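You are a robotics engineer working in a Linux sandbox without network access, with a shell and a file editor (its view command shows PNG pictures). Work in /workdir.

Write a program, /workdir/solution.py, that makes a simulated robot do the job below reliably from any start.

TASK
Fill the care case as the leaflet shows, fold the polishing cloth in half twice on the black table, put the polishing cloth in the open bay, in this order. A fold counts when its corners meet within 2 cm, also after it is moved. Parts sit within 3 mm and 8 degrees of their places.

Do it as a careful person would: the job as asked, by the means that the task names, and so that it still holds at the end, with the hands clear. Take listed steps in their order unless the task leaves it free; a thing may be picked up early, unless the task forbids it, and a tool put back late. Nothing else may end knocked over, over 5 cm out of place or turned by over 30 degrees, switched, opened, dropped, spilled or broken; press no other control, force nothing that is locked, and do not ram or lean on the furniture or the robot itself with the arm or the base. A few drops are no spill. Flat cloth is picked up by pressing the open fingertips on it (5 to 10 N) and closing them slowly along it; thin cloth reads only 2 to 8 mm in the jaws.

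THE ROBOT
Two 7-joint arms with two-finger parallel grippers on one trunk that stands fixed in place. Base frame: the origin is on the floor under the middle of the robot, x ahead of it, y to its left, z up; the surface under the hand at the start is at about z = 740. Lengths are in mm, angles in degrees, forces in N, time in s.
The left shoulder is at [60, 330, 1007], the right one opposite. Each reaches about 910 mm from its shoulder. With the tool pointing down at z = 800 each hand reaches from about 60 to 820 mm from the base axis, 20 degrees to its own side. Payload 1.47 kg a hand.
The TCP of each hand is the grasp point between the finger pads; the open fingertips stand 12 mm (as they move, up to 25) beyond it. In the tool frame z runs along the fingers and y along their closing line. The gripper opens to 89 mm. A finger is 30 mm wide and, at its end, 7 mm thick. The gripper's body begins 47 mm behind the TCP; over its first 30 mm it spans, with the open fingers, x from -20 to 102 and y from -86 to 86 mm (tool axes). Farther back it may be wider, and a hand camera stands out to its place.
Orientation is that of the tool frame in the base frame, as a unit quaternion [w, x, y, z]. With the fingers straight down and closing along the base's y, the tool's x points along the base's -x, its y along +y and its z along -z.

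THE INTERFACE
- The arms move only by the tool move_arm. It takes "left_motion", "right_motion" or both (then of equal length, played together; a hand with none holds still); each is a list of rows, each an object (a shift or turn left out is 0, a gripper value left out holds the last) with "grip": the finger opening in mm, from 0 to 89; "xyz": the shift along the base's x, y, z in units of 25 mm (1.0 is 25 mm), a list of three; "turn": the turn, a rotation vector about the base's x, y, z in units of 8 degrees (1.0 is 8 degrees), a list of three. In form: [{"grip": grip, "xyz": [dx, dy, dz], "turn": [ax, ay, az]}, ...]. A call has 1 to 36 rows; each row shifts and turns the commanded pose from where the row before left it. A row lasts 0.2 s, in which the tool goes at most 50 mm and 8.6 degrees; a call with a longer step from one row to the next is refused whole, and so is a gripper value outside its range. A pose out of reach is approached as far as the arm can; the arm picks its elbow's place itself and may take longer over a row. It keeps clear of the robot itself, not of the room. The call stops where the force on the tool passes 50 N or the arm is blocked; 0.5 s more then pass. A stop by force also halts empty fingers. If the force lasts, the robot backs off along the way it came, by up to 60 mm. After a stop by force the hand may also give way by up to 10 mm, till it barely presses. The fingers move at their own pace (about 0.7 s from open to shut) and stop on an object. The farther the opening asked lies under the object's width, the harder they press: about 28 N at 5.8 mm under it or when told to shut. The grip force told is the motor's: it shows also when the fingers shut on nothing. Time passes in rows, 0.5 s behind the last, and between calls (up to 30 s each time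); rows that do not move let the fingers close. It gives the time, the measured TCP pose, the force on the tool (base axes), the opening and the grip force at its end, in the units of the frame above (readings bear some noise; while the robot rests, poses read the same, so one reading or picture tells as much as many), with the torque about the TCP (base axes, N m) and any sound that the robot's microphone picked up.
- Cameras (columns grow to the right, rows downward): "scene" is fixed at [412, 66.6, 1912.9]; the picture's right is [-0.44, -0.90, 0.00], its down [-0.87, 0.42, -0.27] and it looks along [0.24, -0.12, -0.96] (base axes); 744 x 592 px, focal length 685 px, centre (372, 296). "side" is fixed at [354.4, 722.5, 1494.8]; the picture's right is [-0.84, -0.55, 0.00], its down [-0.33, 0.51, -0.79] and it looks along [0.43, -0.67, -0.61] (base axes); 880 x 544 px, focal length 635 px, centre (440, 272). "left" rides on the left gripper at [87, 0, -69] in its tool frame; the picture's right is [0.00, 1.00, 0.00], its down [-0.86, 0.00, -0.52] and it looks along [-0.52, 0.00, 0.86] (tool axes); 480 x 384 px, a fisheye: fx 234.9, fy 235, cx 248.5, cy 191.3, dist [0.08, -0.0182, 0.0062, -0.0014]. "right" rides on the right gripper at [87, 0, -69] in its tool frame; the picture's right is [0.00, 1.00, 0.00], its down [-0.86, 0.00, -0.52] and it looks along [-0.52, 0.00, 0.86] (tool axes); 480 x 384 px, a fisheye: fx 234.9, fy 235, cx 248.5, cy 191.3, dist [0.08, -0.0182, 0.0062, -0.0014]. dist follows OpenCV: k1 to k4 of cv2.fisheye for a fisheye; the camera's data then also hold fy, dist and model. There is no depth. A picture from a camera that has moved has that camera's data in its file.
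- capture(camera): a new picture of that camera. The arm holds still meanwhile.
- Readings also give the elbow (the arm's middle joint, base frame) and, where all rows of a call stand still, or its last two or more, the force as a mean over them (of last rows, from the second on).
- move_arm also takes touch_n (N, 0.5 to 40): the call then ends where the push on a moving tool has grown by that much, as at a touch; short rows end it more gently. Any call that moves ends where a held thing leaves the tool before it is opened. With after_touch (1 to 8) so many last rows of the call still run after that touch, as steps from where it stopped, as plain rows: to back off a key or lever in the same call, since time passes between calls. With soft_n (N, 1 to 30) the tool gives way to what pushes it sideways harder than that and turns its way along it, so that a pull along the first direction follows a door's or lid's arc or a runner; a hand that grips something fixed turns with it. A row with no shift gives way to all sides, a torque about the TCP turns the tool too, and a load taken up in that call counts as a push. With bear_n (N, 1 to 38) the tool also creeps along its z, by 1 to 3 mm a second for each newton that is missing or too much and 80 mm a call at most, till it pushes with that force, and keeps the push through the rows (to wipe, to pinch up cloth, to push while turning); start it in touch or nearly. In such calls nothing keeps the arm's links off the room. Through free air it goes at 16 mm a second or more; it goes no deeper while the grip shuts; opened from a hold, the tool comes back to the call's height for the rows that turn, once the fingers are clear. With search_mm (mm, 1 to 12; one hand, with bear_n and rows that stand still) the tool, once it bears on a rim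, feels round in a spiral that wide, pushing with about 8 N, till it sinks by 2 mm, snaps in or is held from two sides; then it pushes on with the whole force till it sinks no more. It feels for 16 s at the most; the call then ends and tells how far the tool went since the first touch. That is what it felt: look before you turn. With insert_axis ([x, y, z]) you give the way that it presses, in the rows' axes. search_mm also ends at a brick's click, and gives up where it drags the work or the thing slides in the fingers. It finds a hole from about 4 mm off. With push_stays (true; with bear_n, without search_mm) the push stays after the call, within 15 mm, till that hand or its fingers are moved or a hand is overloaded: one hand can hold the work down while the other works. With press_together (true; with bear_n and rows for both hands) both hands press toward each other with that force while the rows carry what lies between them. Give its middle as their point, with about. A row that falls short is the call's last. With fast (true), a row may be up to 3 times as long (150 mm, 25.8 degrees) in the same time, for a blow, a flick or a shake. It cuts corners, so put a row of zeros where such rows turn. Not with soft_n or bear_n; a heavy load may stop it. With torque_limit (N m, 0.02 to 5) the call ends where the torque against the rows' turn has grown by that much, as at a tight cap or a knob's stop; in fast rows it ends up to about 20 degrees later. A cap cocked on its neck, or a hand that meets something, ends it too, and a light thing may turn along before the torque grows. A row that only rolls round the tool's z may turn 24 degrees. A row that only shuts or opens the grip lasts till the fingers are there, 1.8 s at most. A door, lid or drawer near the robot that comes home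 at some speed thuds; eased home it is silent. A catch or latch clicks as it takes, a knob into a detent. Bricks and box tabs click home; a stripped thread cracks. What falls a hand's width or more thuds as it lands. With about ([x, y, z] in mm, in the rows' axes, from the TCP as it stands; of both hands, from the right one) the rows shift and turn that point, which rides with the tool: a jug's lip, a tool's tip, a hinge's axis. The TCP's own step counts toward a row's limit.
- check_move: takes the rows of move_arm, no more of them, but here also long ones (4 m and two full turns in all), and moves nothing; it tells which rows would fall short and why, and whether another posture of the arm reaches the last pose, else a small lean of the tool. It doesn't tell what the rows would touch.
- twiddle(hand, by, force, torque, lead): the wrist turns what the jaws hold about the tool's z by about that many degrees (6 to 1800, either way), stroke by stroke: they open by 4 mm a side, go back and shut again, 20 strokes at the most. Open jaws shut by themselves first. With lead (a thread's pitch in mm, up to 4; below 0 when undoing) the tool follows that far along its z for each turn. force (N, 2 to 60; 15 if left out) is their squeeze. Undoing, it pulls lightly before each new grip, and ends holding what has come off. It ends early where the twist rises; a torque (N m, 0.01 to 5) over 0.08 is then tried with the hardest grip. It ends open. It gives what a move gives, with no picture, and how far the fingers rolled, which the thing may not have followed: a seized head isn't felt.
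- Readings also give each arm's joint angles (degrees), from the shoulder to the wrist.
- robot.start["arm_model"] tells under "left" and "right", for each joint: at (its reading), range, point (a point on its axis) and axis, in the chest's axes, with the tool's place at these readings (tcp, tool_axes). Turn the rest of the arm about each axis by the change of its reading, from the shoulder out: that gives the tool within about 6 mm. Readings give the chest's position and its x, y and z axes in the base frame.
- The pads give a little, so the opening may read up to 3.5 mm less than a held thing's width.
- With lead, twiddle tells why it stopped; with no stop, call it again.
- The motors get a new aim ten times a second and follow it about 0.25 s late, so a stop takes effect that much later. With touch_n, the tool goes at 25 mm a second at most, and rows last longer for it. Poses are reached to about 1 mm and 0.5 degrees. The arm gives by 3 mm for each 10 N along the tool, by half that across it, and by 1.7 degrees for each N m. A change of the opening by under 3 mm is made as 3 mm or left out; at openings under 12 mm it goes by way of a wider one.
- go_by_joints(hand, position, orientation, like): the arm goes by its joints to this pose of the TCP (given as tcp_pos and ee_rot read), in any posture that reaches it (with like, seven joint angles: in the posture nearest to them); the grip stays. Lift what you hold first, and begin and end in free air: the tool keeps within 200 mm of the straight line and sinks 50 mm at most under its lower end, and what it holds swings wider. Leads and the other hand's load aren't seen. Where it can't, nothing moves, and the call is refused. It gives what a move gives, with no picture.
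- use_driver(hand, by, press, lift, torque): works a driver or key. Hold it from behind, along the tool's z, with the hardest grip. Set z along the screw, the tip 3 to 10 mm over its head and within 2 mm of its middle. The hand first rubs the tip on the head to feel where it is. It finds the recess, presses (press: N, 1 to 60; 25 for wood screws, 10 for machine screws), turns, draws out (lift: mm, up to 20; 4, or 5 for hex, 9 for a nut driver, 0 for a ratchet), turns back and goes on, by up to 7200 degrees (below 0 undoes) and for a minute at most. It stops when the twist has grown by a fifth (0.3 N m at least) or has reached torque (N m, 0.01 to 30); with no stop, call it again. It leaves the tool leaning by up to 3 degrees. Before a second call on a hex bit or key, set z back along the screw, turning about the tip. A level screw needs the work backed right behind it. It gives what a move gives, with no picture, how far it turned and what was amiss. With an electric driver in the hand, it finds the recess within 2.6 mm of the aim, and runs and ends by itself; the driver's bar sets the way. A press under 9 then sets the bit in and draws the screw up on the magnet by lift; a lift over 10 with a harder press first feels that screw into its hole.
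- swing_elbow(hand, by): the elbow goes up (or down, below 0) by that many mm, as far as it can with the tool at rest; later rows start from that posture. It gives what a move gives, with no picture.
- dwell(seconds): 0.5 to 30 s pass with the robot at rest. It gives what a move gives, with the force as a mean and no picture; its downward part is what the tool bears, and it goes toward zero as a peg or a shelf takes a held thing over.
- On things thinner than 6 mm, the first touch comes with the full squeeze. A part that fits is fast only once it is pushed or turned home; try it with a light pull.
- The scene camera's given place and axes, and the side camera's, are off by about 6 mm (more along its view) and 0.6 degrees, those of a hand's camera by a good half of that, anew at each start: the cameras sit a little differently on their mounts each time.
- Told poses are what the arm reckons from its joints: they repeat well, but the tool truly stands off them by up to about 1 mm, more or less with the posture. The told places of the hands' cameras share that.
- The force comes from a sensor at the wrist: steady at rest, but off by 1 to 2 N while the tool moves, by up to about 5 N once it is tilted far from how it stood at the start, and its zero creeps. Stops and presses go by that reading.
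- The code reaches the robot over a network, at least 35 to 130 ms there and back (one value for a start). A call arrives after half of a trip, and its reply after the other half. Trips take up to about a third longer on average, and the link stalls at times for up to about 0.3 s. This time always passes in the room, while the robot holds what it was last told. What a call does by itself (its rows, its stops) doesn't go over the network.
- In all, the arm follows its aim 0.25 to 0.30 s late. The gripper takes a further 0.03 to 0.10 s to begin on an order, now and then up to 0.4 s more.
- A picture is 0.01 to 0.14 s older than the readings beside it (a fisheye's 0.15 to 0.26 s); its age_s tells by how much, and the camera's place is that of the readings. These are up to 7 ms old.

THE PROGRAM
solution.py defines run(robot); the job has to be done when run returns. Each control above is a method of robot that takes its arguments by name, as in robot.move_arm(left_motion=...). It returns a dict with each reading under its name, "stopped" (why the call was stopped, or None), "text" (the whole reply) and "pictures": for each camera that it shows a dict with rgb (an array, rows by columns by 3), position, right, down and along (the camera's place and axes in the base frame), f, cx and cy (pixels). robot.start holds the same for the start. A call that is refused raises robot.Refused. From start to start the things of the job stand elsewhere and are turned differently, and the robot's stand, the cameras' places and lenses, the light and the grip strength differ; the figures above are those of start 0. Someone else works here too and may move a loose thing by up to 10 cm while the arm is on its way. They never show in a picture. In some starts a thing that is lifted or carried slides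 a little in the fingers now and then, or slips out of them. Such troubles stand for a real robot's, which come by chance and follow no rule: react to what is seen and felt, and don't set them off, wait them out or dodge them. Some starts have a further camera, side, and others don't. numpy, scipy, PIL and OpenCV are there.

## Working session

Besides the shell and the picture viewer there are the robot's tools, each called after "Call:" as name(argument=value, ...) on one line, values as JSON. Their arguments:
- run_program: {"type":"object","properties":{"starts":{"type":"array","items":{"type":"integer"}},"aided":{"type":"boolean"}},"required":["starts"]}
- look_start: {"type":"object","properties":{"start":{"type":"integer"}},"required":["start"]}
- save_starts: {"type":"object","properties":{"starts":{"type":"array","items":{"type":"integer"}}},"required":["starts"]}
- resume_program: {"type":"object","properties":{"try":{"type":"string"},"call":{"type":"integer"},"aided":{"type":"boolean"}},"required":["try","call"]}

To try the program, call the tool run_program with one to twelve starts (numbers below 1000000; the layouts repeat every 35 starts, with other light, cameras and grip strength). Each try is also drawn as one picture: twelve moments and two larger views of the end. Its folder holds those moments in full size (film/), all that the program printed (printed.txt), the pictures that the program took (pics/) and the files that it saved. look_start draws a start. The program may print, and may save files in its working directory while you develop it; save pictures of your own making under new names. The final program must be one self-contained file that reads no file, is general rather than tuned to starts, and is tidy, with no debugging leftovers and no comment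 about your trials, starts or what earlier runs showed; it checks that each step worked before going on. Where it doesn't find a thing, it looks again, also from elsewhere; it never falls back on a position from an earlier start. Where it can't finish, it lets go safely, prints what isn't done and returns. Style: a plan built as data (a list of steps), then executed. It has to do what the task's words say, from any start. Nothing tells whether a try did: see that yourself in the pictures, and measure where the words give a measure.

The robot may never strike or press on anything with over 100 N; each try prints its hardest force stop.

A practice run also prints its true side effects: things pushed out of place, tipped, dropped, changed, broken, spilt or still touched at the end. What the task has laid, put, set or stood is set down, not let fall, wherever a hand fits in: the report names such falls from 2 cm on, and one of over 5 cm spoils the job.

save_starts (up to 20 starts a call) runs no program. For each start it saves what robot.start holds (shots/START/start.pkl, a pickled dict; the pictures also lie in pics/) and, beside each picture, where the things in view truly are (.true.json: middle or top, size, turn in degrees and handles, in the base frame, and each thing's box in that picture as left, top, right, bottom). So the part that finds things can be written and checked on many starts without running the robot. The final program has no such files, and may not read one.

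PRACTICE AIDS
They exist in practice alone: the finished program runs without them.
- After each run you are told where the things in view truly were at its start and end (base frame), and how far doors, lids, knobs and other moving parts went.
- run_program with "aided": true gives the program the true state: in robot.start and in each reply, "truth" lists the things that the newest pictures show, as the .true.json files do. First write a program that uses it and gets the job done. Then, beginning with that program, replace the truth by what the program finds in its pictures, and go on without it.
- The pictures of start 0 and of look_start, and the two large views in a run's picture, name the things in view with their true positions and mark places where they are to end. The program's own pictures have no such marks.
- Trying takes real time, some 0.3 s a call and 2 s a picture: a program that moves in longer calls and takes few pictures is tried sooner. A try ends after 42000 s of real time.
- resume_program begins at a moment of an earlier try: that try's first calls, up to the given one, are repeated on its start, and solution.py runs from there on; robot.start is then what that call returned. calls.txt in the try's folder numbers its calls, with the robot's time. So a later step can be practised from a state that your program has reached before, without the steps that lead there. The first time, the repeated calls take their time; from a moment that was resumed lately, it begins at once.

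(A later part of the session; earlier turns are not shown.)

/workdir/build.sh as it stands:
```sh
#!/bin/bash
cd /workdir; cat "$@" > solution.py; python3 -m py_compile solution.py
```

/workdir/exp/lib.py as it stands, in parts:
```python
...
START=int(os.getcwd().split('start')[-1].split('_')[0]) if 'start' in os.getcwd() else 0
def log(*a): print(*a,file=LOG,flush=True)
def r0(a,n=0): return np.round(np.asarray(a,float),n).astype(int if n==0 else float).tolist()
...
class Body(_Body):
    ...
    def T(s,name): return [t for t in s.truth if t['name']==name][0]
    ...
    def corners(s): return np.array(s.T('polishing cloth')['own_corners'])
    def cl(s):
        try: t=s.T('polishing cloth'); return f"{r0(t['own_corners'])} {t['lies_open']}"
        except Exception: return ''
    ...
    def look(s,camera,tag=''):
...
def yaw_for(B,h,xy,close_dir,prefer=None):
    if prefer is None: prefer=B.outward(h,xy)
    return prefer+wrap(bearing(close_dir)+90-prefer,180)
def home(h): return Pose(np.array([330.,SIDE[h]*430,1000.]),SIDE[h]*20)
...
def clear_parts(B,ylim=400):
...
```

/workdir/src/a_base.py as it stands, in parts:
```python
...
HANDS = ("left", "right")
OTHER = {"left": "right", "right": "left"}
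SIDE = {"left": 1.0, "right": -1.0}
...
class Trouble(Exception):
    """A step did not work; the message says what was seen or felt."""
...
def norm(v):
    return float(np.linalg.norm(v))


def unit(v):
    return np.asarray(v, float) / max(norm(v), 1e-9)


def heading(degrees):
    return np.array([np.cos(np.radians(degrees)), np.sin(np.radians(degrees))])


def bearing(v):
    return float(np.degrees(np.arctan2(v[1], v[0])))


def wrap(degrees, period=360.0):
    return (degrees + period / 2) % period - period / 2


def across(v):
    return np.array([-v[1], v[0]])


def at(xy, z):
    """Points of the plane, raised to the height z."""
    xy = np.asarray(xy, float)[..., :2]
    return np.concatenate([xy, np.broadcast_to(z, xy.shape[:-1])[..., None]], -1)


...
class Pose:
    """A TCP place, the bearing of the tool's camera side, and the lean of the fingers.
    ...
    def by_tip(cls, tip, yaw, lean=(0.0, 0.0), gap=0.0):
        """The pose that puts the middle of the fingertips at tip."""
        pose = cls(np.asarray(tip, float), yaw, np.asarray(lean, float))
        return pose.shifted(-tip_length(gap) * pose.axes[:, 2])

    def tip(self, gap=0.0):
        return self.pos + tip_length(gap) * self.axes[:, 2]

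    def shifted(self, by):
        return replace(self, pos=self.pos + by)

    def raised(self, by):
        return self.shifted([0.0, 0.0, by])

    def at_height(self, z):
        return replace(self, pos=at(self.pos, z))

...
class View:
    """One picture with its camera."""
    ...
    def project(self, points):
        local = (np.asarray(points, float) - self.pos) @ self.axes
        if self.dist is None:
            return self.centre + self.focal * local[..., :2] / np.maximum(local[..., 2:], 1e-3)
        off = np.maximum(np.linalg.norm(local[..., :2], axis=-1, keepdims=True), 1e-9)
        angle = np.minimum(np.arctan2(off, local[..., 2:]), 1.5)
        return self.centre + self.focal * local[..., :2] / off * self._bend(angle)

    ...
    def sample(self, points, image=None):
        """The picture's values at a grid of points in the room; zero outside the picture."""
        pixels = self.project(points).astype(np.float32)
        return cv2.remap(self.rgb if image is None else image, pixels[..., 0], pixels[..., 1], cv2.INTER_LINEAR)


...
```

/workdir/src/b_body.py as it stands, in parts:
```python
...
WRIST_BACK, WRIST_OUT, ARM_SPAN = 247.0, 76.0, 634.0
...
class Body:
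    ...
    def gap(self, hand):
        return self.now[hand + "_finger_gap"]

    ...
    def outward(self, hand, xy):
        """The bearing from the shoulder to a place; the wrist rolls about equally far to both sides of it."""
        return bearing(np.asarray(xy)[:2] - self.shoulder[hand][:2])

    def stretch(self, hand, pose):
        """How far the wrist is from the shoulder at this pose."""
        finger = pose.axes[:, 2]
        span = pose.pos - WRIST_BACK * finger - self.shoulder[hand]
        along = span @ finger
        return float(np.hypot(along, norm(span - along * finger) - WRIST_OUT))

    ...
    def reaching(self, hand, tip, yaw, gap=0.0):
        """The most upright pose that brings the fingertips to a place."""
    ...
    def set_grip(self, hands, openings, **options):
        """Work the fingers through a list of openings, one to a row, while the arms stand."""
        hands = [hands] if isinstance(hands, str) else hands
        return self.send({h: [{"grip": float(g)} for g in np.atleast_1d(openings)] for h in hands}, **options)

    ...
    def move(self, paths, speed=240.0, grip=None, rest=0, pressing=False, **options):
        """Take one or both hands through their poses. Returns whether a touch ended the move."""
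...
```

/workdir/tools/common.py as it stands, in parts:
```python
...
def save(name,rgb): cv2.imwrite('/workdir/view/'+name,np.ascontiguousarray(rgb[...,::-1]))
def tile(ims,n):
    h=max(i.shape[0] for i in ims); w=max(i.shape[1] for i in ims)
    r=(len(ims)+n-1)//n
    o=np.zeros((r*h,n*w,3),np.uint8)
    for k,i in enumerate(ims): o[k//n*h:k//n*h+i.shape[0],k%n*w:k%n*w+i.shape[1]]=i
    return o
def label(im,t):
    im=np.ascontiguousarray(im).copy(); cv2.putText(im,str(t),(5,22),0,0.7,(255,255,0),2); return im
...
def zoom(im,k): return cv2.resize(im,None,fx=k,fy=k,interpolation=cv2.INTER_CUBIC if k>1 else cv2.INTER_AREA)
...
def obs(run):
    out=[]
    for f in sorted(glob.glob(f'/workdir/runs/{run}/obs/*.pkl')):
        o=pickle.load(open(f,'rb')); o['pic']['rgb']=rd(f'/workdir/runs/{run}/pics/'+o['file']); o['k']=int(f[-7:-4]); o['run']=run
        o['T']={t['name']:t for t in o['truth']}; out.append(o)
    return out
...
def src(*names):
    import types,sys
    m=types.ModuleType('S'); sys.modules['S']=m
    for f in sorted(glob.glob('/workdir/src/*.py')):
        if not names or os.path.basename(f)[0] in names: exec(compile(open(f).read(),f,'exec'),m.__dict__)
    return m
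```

```bash
cd /workdir; grep -v -e clear_parts -e pic runs/005_start4/log.txt | sed 's/stopped in row.*got//' | cut -c1-230 | tail -28; grep gripper_pics runs/005_start0/log.txt | head -14| tail -8 | cut -c1-290; cd tools; python3 -c "
from common import *
ims=[]
for r in ('005_start4','005_start22'):
    O=[o for o in obs(r) if o['cam']=='side']
    ims+=[label(o['pic']['rgb'],o['k']) for o in O[1:4]]
save('a.png',zoom(tile(ims,3),.75))
"
```

```text
  [3.7 r9] experiment l [329.6, 430.1, 1000.7] y-340 l0 F[-0.1, 0.2, -0.1] g88.8 r [329.7, -430.6, 1000.1] y340 l0 F[-0.1, -0.2, -0.1] g88.8  [[479, 116, 741], [499, 19, 741], [604, -102, 741], [392, -45, 741]] 0.3
  [51.2 r136] pinch l [578.4, -76.0, 774.4] y44 l0 F[0.0, -0.1, 0.2] g36.0  [[479, 116, 741], [499, 19, 741], [604, -102, 741], [392, -45, 741]] 0.3
  [52.6 r143] pinch l [579.1, -76.1, 766.9] y44 l0 F[-0.1, 0.4, 0.9] g36.0  [[479, 116, 741], [499, 19, 741], [604, -102, 741], [392, -45, 741]] 0.3
  [60.9 r211] pinch l [580.0, -77.5, 766.5] y44 l1 F[-0.4, 1.0, 7.8] g3.2  [[479, 116, 741], [499, 18, 741], [593, -93, 741], [392, -45, 741]] 0.3
  [62.5 r226] pinch l [578.5, -76.1, 786.9] y44 l0 F[-0.1, 0.0, -0.3] g2.0  [[479, 116, 741], [501, 17, 742], [600, -79, 741], [393, -44, 741]] 0.31
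  [64.8 r247] experiment l [483.0, 146.5, 854.2] y70 l0 F[0.0, 0.1, -0.2] g2.0  [[477, 117, 741], [498, 27, 746], [508, 138, 810], [357, 12, 741]] 0.19
  [67.5 r266] pinch r [386.5, 31.1, 775.7] y-59 l0 F[0.6, 0.0, 0.0] g36.0  [[477, 117, 741], [498, 27, 746], [508, 137, 810], [357, 14, 741]] 0.2
  [69.0 r280] pinch r [387.2, 31.2, 766.3] y-59 l0 F[0.4, 0.0, 0.9] g36.0  [[477, 117, 741], [498, 27, 745], [508, 138, 809], [357, 15, 741]] 0.19
  [78.1 r365] pinch r [387.9, 31.9, 766.6] y-59 l0 F[-0.6, -0.8, 6.4] g5.2  [[477, 117, 741], [499, 26, 747], [508, 138, 809], [367, 25, 742]] 0.19
  [79.6 r380] pinch r [387.5, 30.6, 788.0] y-59 l0 F[0.4, -0.2, 0.0] g2.4  [[477, 117, 741], [500, 26, 746], [507, 138, 808], [374, 31, 745]] 0.19
  [81.2 r396] experiment l [483.0, 146.0, 914.0] y70 l0 F[-0.2, 0.1, -0.1] g2.0 r [387.9, 31.0, 848.6] y-59 l0 F[0.5, -0.1, 0.3] g2.4  [[477, 117, 741], [504, 24, 751], [507, 139, 867], [374, 31, 805]] 0.18
  [83.5 r417] experiment l [470.5, 134.3, 1103.9] y30 l0 F[-0.1, -0.1, -0.3] g1.5 r [469.6, -54.9, 1104.4] y-30 l0 F[0.6, -0.3, -0.2] g2.4  [[552, -86, 834], [452, 158, 831], [473, 128, 1047], [457, -63, 1062]] 0.2
  [84.8 r431] experiment l [470.2, 139.6, 1103.8] y30 l0 F[0.1, -0.1, -0.4] g1.5 r [469.7, -59.7, 1104.2] y-30 l0 F[0.3, -0.1, -0.1] g2.4  [[552, -84, 833], [443, 138, 828], [473, 133, 1047], [457, -68, 1062]] 0.19
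  [86.1 r441] experiment l [470.0, 143.7, 1104.0] y30 l0 F[0.1, -0.2, -0.4] g1.5 r [469.9, -63.3, 1104.0] y-30 l0 F[0.4, 0.1, -0.2] g2.4  [[554, -84, 833], [441, 141, 828], [473, 138, 1047], [458, -71, 1062]] 0.19
  [87.3 r451] experiment l [470.0, 147.5, 1103.9] y30 l0 F[-0.1, -0.2, -0.4] g1.5 r [469.8, -67.4, 1104.0] y-30 l0 F[0.4, -0.1, 0.1] g2.4  [[549, -89, 832], [438, 143, 828], [473, 141, 1047], [458, -75, 1061]] 0.19
  [88.6 r461] experiment l [470.0, 151.4, 1104.0] y30 l0 F[-0.1, -0.2, -0.2] g1.5 r [469.8, -71.2, 1104.4] y-30 l0 F[0.4, -0.2, 0.1] g2.4  [[548, -89, 832], [434, 148, 828], [473, 145, 1047], [457, -79, 1062]] 0.17
  [89.8 r471] experiment l [470.1, 155.6, 1103.8] y30 l0 F[0.0, -0.4, -0.3] g1.5 r [469.9, -75.4, 1104.3] y-30 l0 F[0.5, 0.1, 0.0] g2.4  [[544, -92, 831], [436, 152, 827], [475, 148, 1047], [458, -84, 1062]] 0.16
  [91.0 r481] experiment l [469.8, 159.2, 1103.8] y30 l0 F[0.0, -1.6, -0.2] g1.5 r [469.6, -79.6, 1104.3] y-30 l0 F[0.3, 1.5, -0.3] g2.4  [[539, -98, 830], [428, 150, 822], [485, 143, 1056], [457, -88, 1062]] 0.15
  [96.4 r523] experiment l [314.8, 155.7, 784.9] y30 l0 F[0.0, -0.1, -0.3] g1.5 r [314.9, -75.4, 784.7] y-30 l0 F[0.7, -0.1, -0.1] g2.4  [[564, -98, 741], [517, 190, 741], [339, 149, 744], [303, -82, 741]] 0.76
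  [97.7 r532] experiment l [315.2, 155.8, 785.1] y30 l0 F[-0.1, 0.0, -0.1] g34.9 r [315.1, -75.5, 784.7] y-30 l0 F[0.5, -0.2, 0.0] g34.4  [[564, -98, 741], [517, 190, 741], [251, 166, 703], [283, -104, 727]] 0.81
  [100.8 r542] experiment l [330.5, 429.3, 1000.3] y20 l0 F[0.0, 0.0, -0.1] g34.9 r [330.4, -429.7, 1000.5] y-20 l0 F[0.6, -0.4, -0.2] g34.4  [[564, -98, 741], [517, 190, 741], [250, 166, 703], [275, -103, 710]] 0.82
  [68.8 r182] gripper_pics l [519.6, 200.2, 899.8] y90 l0 F[-0.1, 0.2, 0.2] g29.9 r [520.0, -40.5, 898.8] y-90 l0 F[0.2, 0.2, -0.5] g29.6  
  [70.0 r185] gripper_pics l [520.0, 179.9, 899.9] y90 l0 F[-0.2, -0.1, 0.1] g29.9 r [519.5, -20.5, 899.1] y-90 l0 F[-0.2, 0.0, -0.1] g29.6  
  [71.2 r187] gripper_pics l [520.2, 165.3, 900.0] y90 l0 F[-0.1, 0.2, 0.2] g29.9 r [519.1, -5.5, 898.9] y-90 l0 F[0.1, -0.1, -0.1] g29.6  
  [72.4 r189] gripper_pics l [519.3, 155.2, 899.8] y90 l0 F[0.0, 0.1, 0.2] g29.9 r [519.8, 4.3, 899.1] y-90 l0 F[0.0, -0.1, -0.1] g29.6  
  [73.6 r192] gripper_pics l [520.2, 145.3, 900.0] y90 l0 F[0.0, 0.3, 0.2] g29.9 r [519.6, 14.1, 899.1] y-90 l0 F[0.0, 0.0, 0.1] g29.6  
  [74.7 r194] gripper_pics l [520.2, 135.0, 899.6] y90 l0 F[-0.2, 0.2, 0.3] g29.9 r [519.1, 24.0, 898.5] y-90 l0 F[-0.1, 0.0, 0.0] g29.6  
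  [75.9 r197] gripper_pics l [523.8, 134.6, 898.8] y91 l2 F[2.1, 13.2, 0.7] g29.9 r [523.2, 27.6, 898.8] y-90 l1 F[-2.7, -13.0, -0.4] g29.6  
    if START==0: gripper_pics(B)
```

View /workdir/view/a.png

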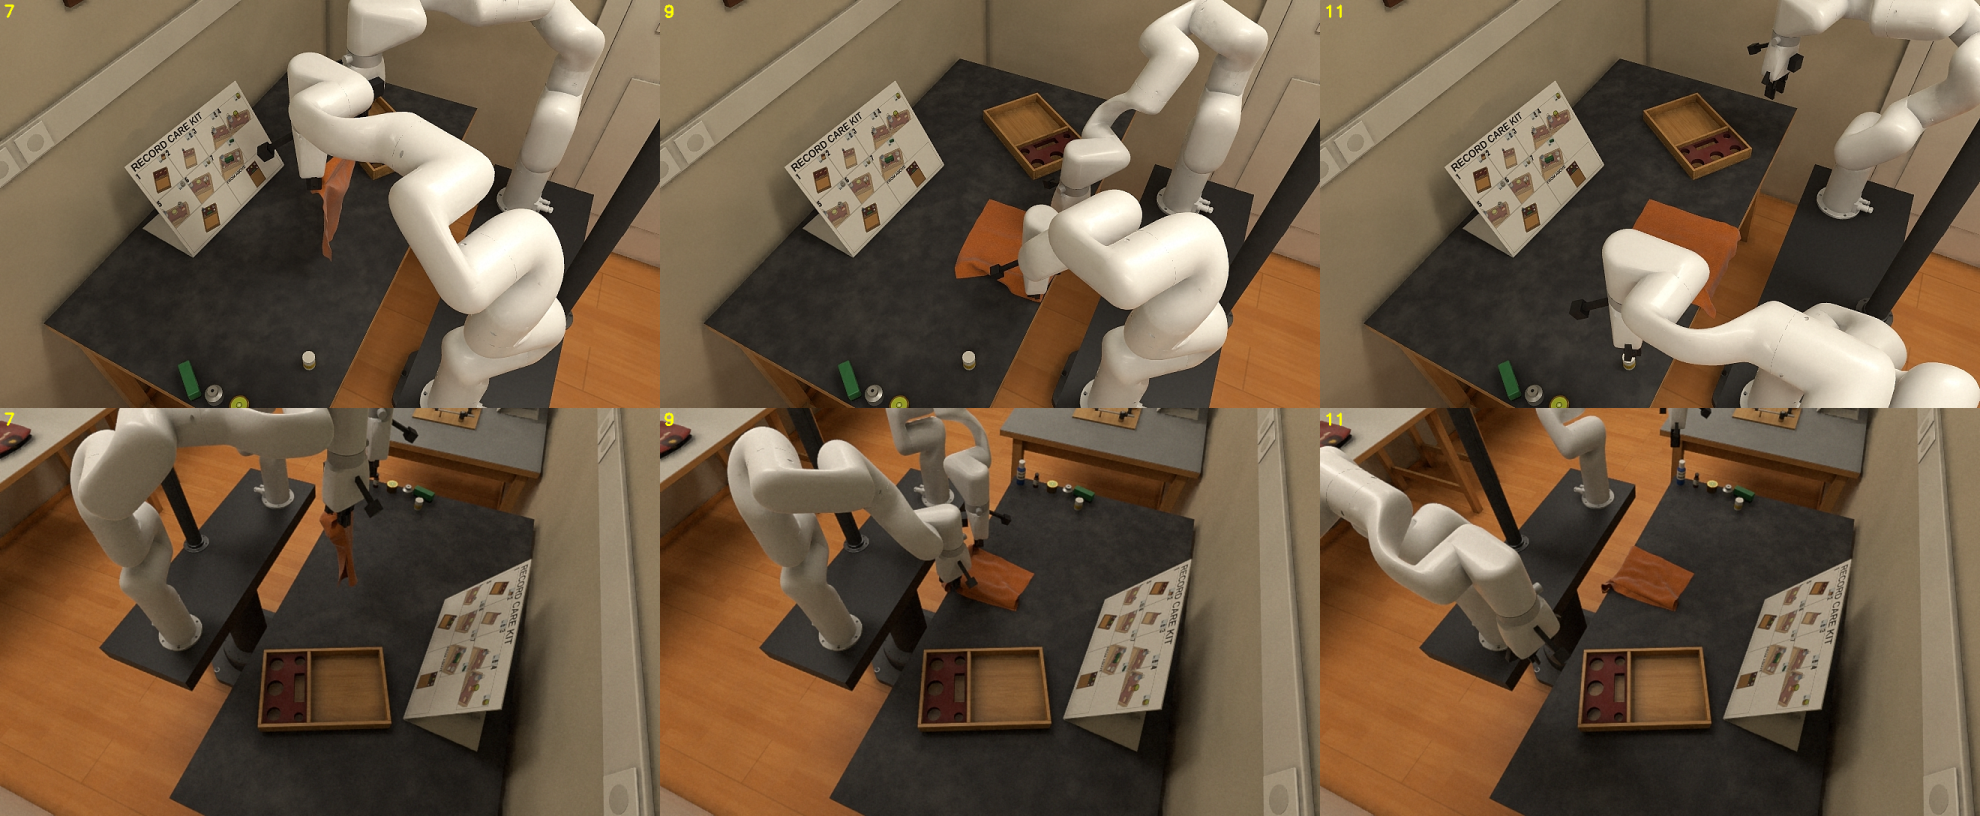

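```bash
cd /workdir
cd tools; python3 -c "
from common import *
S=src()
O=obs('005_start0')
ims=[]
for o in [o for o in O if o['tag']=='gripper']:
    v=S.View(o['pic']); p=np.array(o['now']['left_tcp_pos'])
    X,Z=np.meshgrid(np.arange(-150,150,.625),np.arange(260,-40,-.625))
    im=v.sample(np.stack([p[0]+X,X*0+p[1],p[2]+Z],-1))
    im=np.clip((im/255.)**.6*255,0,255).astype(np.uint8)
    for k in range(-100,101,50): cv2.line(im,(int((k+150)/.625),0),(int((k+150)/.625),480),(0,255,255),1)
    for k in range(0,251,50): cv2.line(im,(0,int((260-k)/.625)),(480,int((260-k)/.625)),(0,255,255),1)
    ims.append(im); print(v.pos,p)
a=tile(ims,4)
ims=[]
for o in O:
    if o['tag'] in o['T'] and o['k']%2==1:
        v=S.View(o['pic']); u=v.project(o['T'][o['tag']]['centre']).astype(int)
        ims.append(zoom(np.pad(o['pic']['rgb'],((64,64),(64,64),(0,0)))[u[1]:u[1]+128,u[0]:u[0]+128],2.5))
save('a.png',np.vstack([a,tile(ims,6)]))
"
```

```text
[ 480.  -289.4  933.7] [479.6  61.  950.1]
[ 480.  -289.3  933.8] [479.6  61.1 950.1]
[ 480.  -289.3  933.8] [479.6  61.1 950.1]
[ 480.  -289.3  933.8] [479.8  61.  950.6]
```

View /workdir/view/a.png

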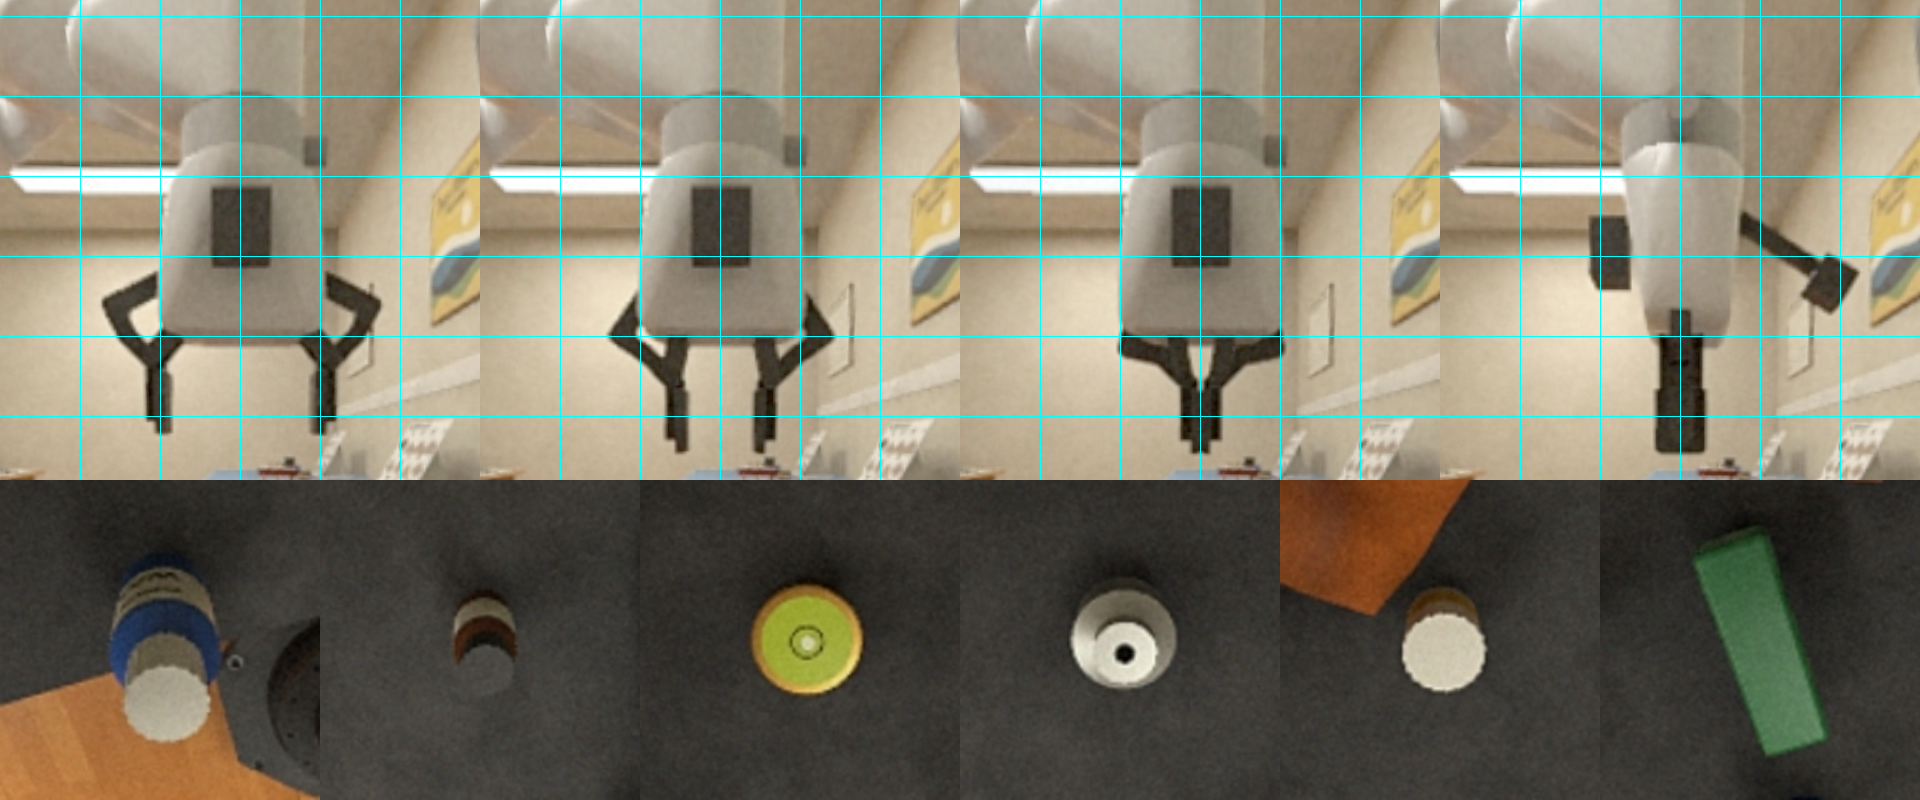

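```bash
cd /workdir
cat > exp/cl.py <<'E'

def pinch_pose(B,h,xy,cd,g,prefer=None,lean=None):
    yaw=yaw_for(B,h,xy,cd,prefer)
    if lean is not None: return Pose.by_tip(at(xy,741+15*np.sin(np.radians(abs(lean)))),yaw,lean*heading(yaw),g)
    s=np.sign(heading(yaw)@heading(B.outward(h,xy)))
    for l in range(0,30):
        P=Pose.by_tip(at(xy,741+15*np.sin(np.radians(l))),yaw,s*l*heading(yaw),g)
        if B.stretch(h,P.raised(20))<ARM_SPAN-2: return P
    return None
def over(B,h,P,z=100):
    Q=B.reaching(h,P.tip()+[0,0,z],P.yaw)
    return Q if B.stretch(h,P.raised(z))>ARM_SPAN-2 else P.raised(z)
def do_pinch(B,Ps,g,f=7,n=3,lift=25,z=100):
    B.move({h:[B.aim[h].at_height(max(B.aim[h].pos[2],765+z-20)),over(B,h,P,z),P.raised(8)] for h,P in Ps.items()},grip=g,speed=400,pressing=True)
    for h,P in Ps.items():
        B.move({h:P.raised(-6)},speed=25,touch_n=3,pressing=True)
        B.set_grip(h,[g]*3+list(np.linspace(g,0,n+1)[1:]),bear_n=f)
    for h in Ps:
        try: B.move({h:B.aim[h].raised(lift)},speed=100)
        except Trouble as e: log(e)
    return all(B.gap(h)>0.6 for h in Ps)
def corner_pinch(B,h,i,prefer):
    for tr in range(4):
        c=B.corners(); mid=np.array(B.T('polishing cloth')['centre']); d=unit((mid-c[i])[:2])
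        P=pinch_pose(B,h,c[i][:2]+d*(34+4*tr),d if tr%2==0 else across(d),36,prefer) or pinch_pose(B,h,c[i][:2]+d*(36+4*tr),across(d),36,prefer)
        if do_pinch(B,{h:P},36): return
    raise Trouble('no pinch')
def place(B):
    tb=B.T('black table')['top']; c=B.T('care case')
    ym=c['centre'][1]+abs(np.sin(np.radians(c['yaw'])))*108+abs(np.cos(np.radians(c['yaw'])))*166
    return tb[0]-355, max(ym+200,60)
def hang_lay(B,shake=False):
    x0,Y=place(B)
    a,b=B.aim['left'].pos,B.aim['right'].pos
    w=norm((a-b)[:2]); turn=wrap(90-bearing(a-b))
    yaw={h:np.clip(B.aim[h].yaw+turn,-100 if h=='left' else -115,115 if h=='left' else 100) for h in HANDS}
    def both(x,z,w): return {h:B.reaching(h,[x,Y+SIDE[h]*w/2,z],yaw[h]) for h in HANDS}
    def path(*ps): return {h:[p[h] for p in ps] for h in HANDS}
    w=max(w-15,190)
    X=max(x0+60,330)
    B.move(path({h:B.reaching(h,B.aim[h].tip()+[-30,0,80],B.aim[h].yaw) for h in HANDS},both(X,1060,w)))
    B.move(both(X,1060,400),speed=25,touch_n=2.0)
    w=norm(B.aim['left'].tip()-B.aim['right'].tip())-3
    log('STRETCH',w)
    if shake:
        B.move(path(both(X+80,1090,w-6),both(X-40,1060,w-6),both(X+80,1090,w-6),both(X,1060,w)),speed=650)
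    B.look('side')
    xs=max(x0-25,260)
    B.move(path(both(xs,1050,w),both(xs+20,980,w),both(x0+215,790,w),both(x0+300,756,w)),speed=200)
    B.set_grip(HANDS,[30])
    B.move({h:[over(B,h,B.aim[h],70),home(h)] for h in HANDS},speed=400); B.look('scene','laid')
    log('LAID',B.cl())
def order(B):
    c=B.corners(); i=np.argsort(c[:,0]); near=sorted(i[:2],key=lambda k:-c[k,1]); far=sorted(i[2:],key=lambda k:-c[k,1])
    return dict(zip(HANDS,near)),dict(zip(HANDS,far))
def flat(B):
    c=B.corners(); s=[norm(c[i]-c[i-1]) for i in range(4)]
    log('SIDES',r0(s),r0([norm(c[0]-c[2]),norm(c[1]-c[3])]))
    return min(s)>285 and B.T('polishing cloth')['lies_open']>.92
def flatten(B):
    B.move({h:home(h) for h in HANDS},speed=500); B.look('scene')
    B.verbose=False; clear_parts(B,380); B.verbose=True
    corner_pinch(B,'left',2,0)
    c=B.corners()
    B.move({'left':B.reaching('left',at(c[3][:2]+[150,170],820),B.aim['left'].yaw+45)})
    corner_pinch(B,'right',3,-20)
    hang_lay(B,START%2==1)
    for k in range(3):
        if flat(B): return
        near,far=order(B)
        for h in HANDS: corner_pinch(B,h,near[h],SIDE[h]*10)
        hang_lay(B,START%2==1)
    flat(B)
def fold1(B,g,inx,iny,along,zrel=752,apex=.75,lean_end=0,f=7):
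    near,far=order(B); c=B.corners()[:,:2]; Ps={}; tgt={}
    for h in HANDS:
        u=unit(c[near[h]]-c[far[h]]); v=unit(c[far[OTHER[h]]]-c[far[h]])
        Ps[h]=pinch_pose(B,h,c[far[h]]+u*inx+v*iny,u if along else v,g,SIDE[h]*80 if along else 0)
        tgt[h]=c[near[h]]-u*inx+unit(c[near[OTHER[h]]]-c[near[h]])*iny
    if not do_pinch(B,Ps,g,f,lift=12): raise Trouble('fold1 pinch')
    paths={}
    for h in HANDS:
        p0=Ps[h].tip()[:2]; L=norm(tgt[h]-p0); pts=[]
        for t in np.linspace(0,1,9)[1:]:
            q=at(p0+(tgt[h]-p0)*(1-np.cos(np.pi*t))/2,zrel+np.sin(np.pi*t)*L/2*apex)
            P=B.reaching(h,q,Ps[h].yaw)
            if lean_end and t*lean_end>norm(P.lean): P=Pose.by_tip(q,P.yaw,unit(p0-tgt[h])*lean_end*t)
            pts.append(P)
        paths[h]=pts
    B.move(paths,speed=150)
    B.look('side','held1')
    B.set_grip(HANDS,[25])
    B.move({h:[B.aim[h].raised(60),home(h)] for h in HANDS},speed=300); B.look('scene','fold1')
    d=B.corners()
    log('FOLD1',[r0(d[far[h]]-d[near[h]]) for h in HANDS],'moved',[r0(d[near[h],:2]-c[near[h]]) for h in HANDS],B.T('polishing cloth')['top_z'])
    return near,far
def spread(B):
    c=B.corners(); return r0([norm(c[i]-c[j]) for i,j in ((0,1),(1,2),(2,3),(3,0),(0,2),(1,3))])
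def fold2(B,near,far,g,ins,mode,f=7):
    c=B.corners()[:,:2]; h='left'
    L=(c[near['left']]+c[far['left']])/2; R=(c[near['right']]+c[far['right']])/2
    u=unit(R-L); v=across(u)
    p0=(L+u*ins if mode!='mid' else (L+R)/2)+v*70; p1=R-u*ins+v*70
    P=pinch_pose(B,h,p0,u,g,0)
    if not do_pinch(B,{h:P},g,f,lift=12): raise Trouble('fold2 pinch')
    if mode=='mid':
        B.move({h:P.raised(165)},speed=120); B.look('side','held2')
        B.move({h:[P.shifted(at(-u*15,130)),P.shifted(at(-u*140,25)),P.shifted(at(-u*160,12))]},speed=120)
    else:
        n=norm(p1-p0)
        B.move({h:[Pose.by_tip(at(p0+(p1-p0)*(1-np.cos(np.pi*t))/2,756+np.sin(np.pi*t)*n/2*.75),P.yaw) for t in np.linspace(0,1,9)[1:]]},speed=150)
    B.look('side','held2')
    B.set_grip(h,[30])
    B.move({h:[B.aim[h].raised(70),home(h)]},speed=300); B.look('scene','fold2'); B.look('side','fold2')
    log('FOLD2',spread(B),B.cl(),B.T('polishing cloth')['top_z'])
E
cat > exp/e3.py <<'E'

STARTS=[1,36,71,106,4,39,74,109,31,66,101,136]
def experiment(B):
    k=STARTS.index(START)
    flatten(B)
    g,inx,iny,along,le=[(30,26,16,True,0),(40,31,16,True,0),(30,10,26,False,0),(30,12,26,False,40)][k%4]
    log('VAR',k,g,inx,iny,along,le)
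    near,far=fold1(B,g,inx,iny,along,lean_end=le)
    fold2(B,near,far,40,34,'mid' if k//4==1 else 'end',f=9 if k>=8 else 7)
E
./build.sh src/a_base.py src/b_body.py exp/lib.py exp/cl.py exp/e3.py
```

```text
(no output)
```

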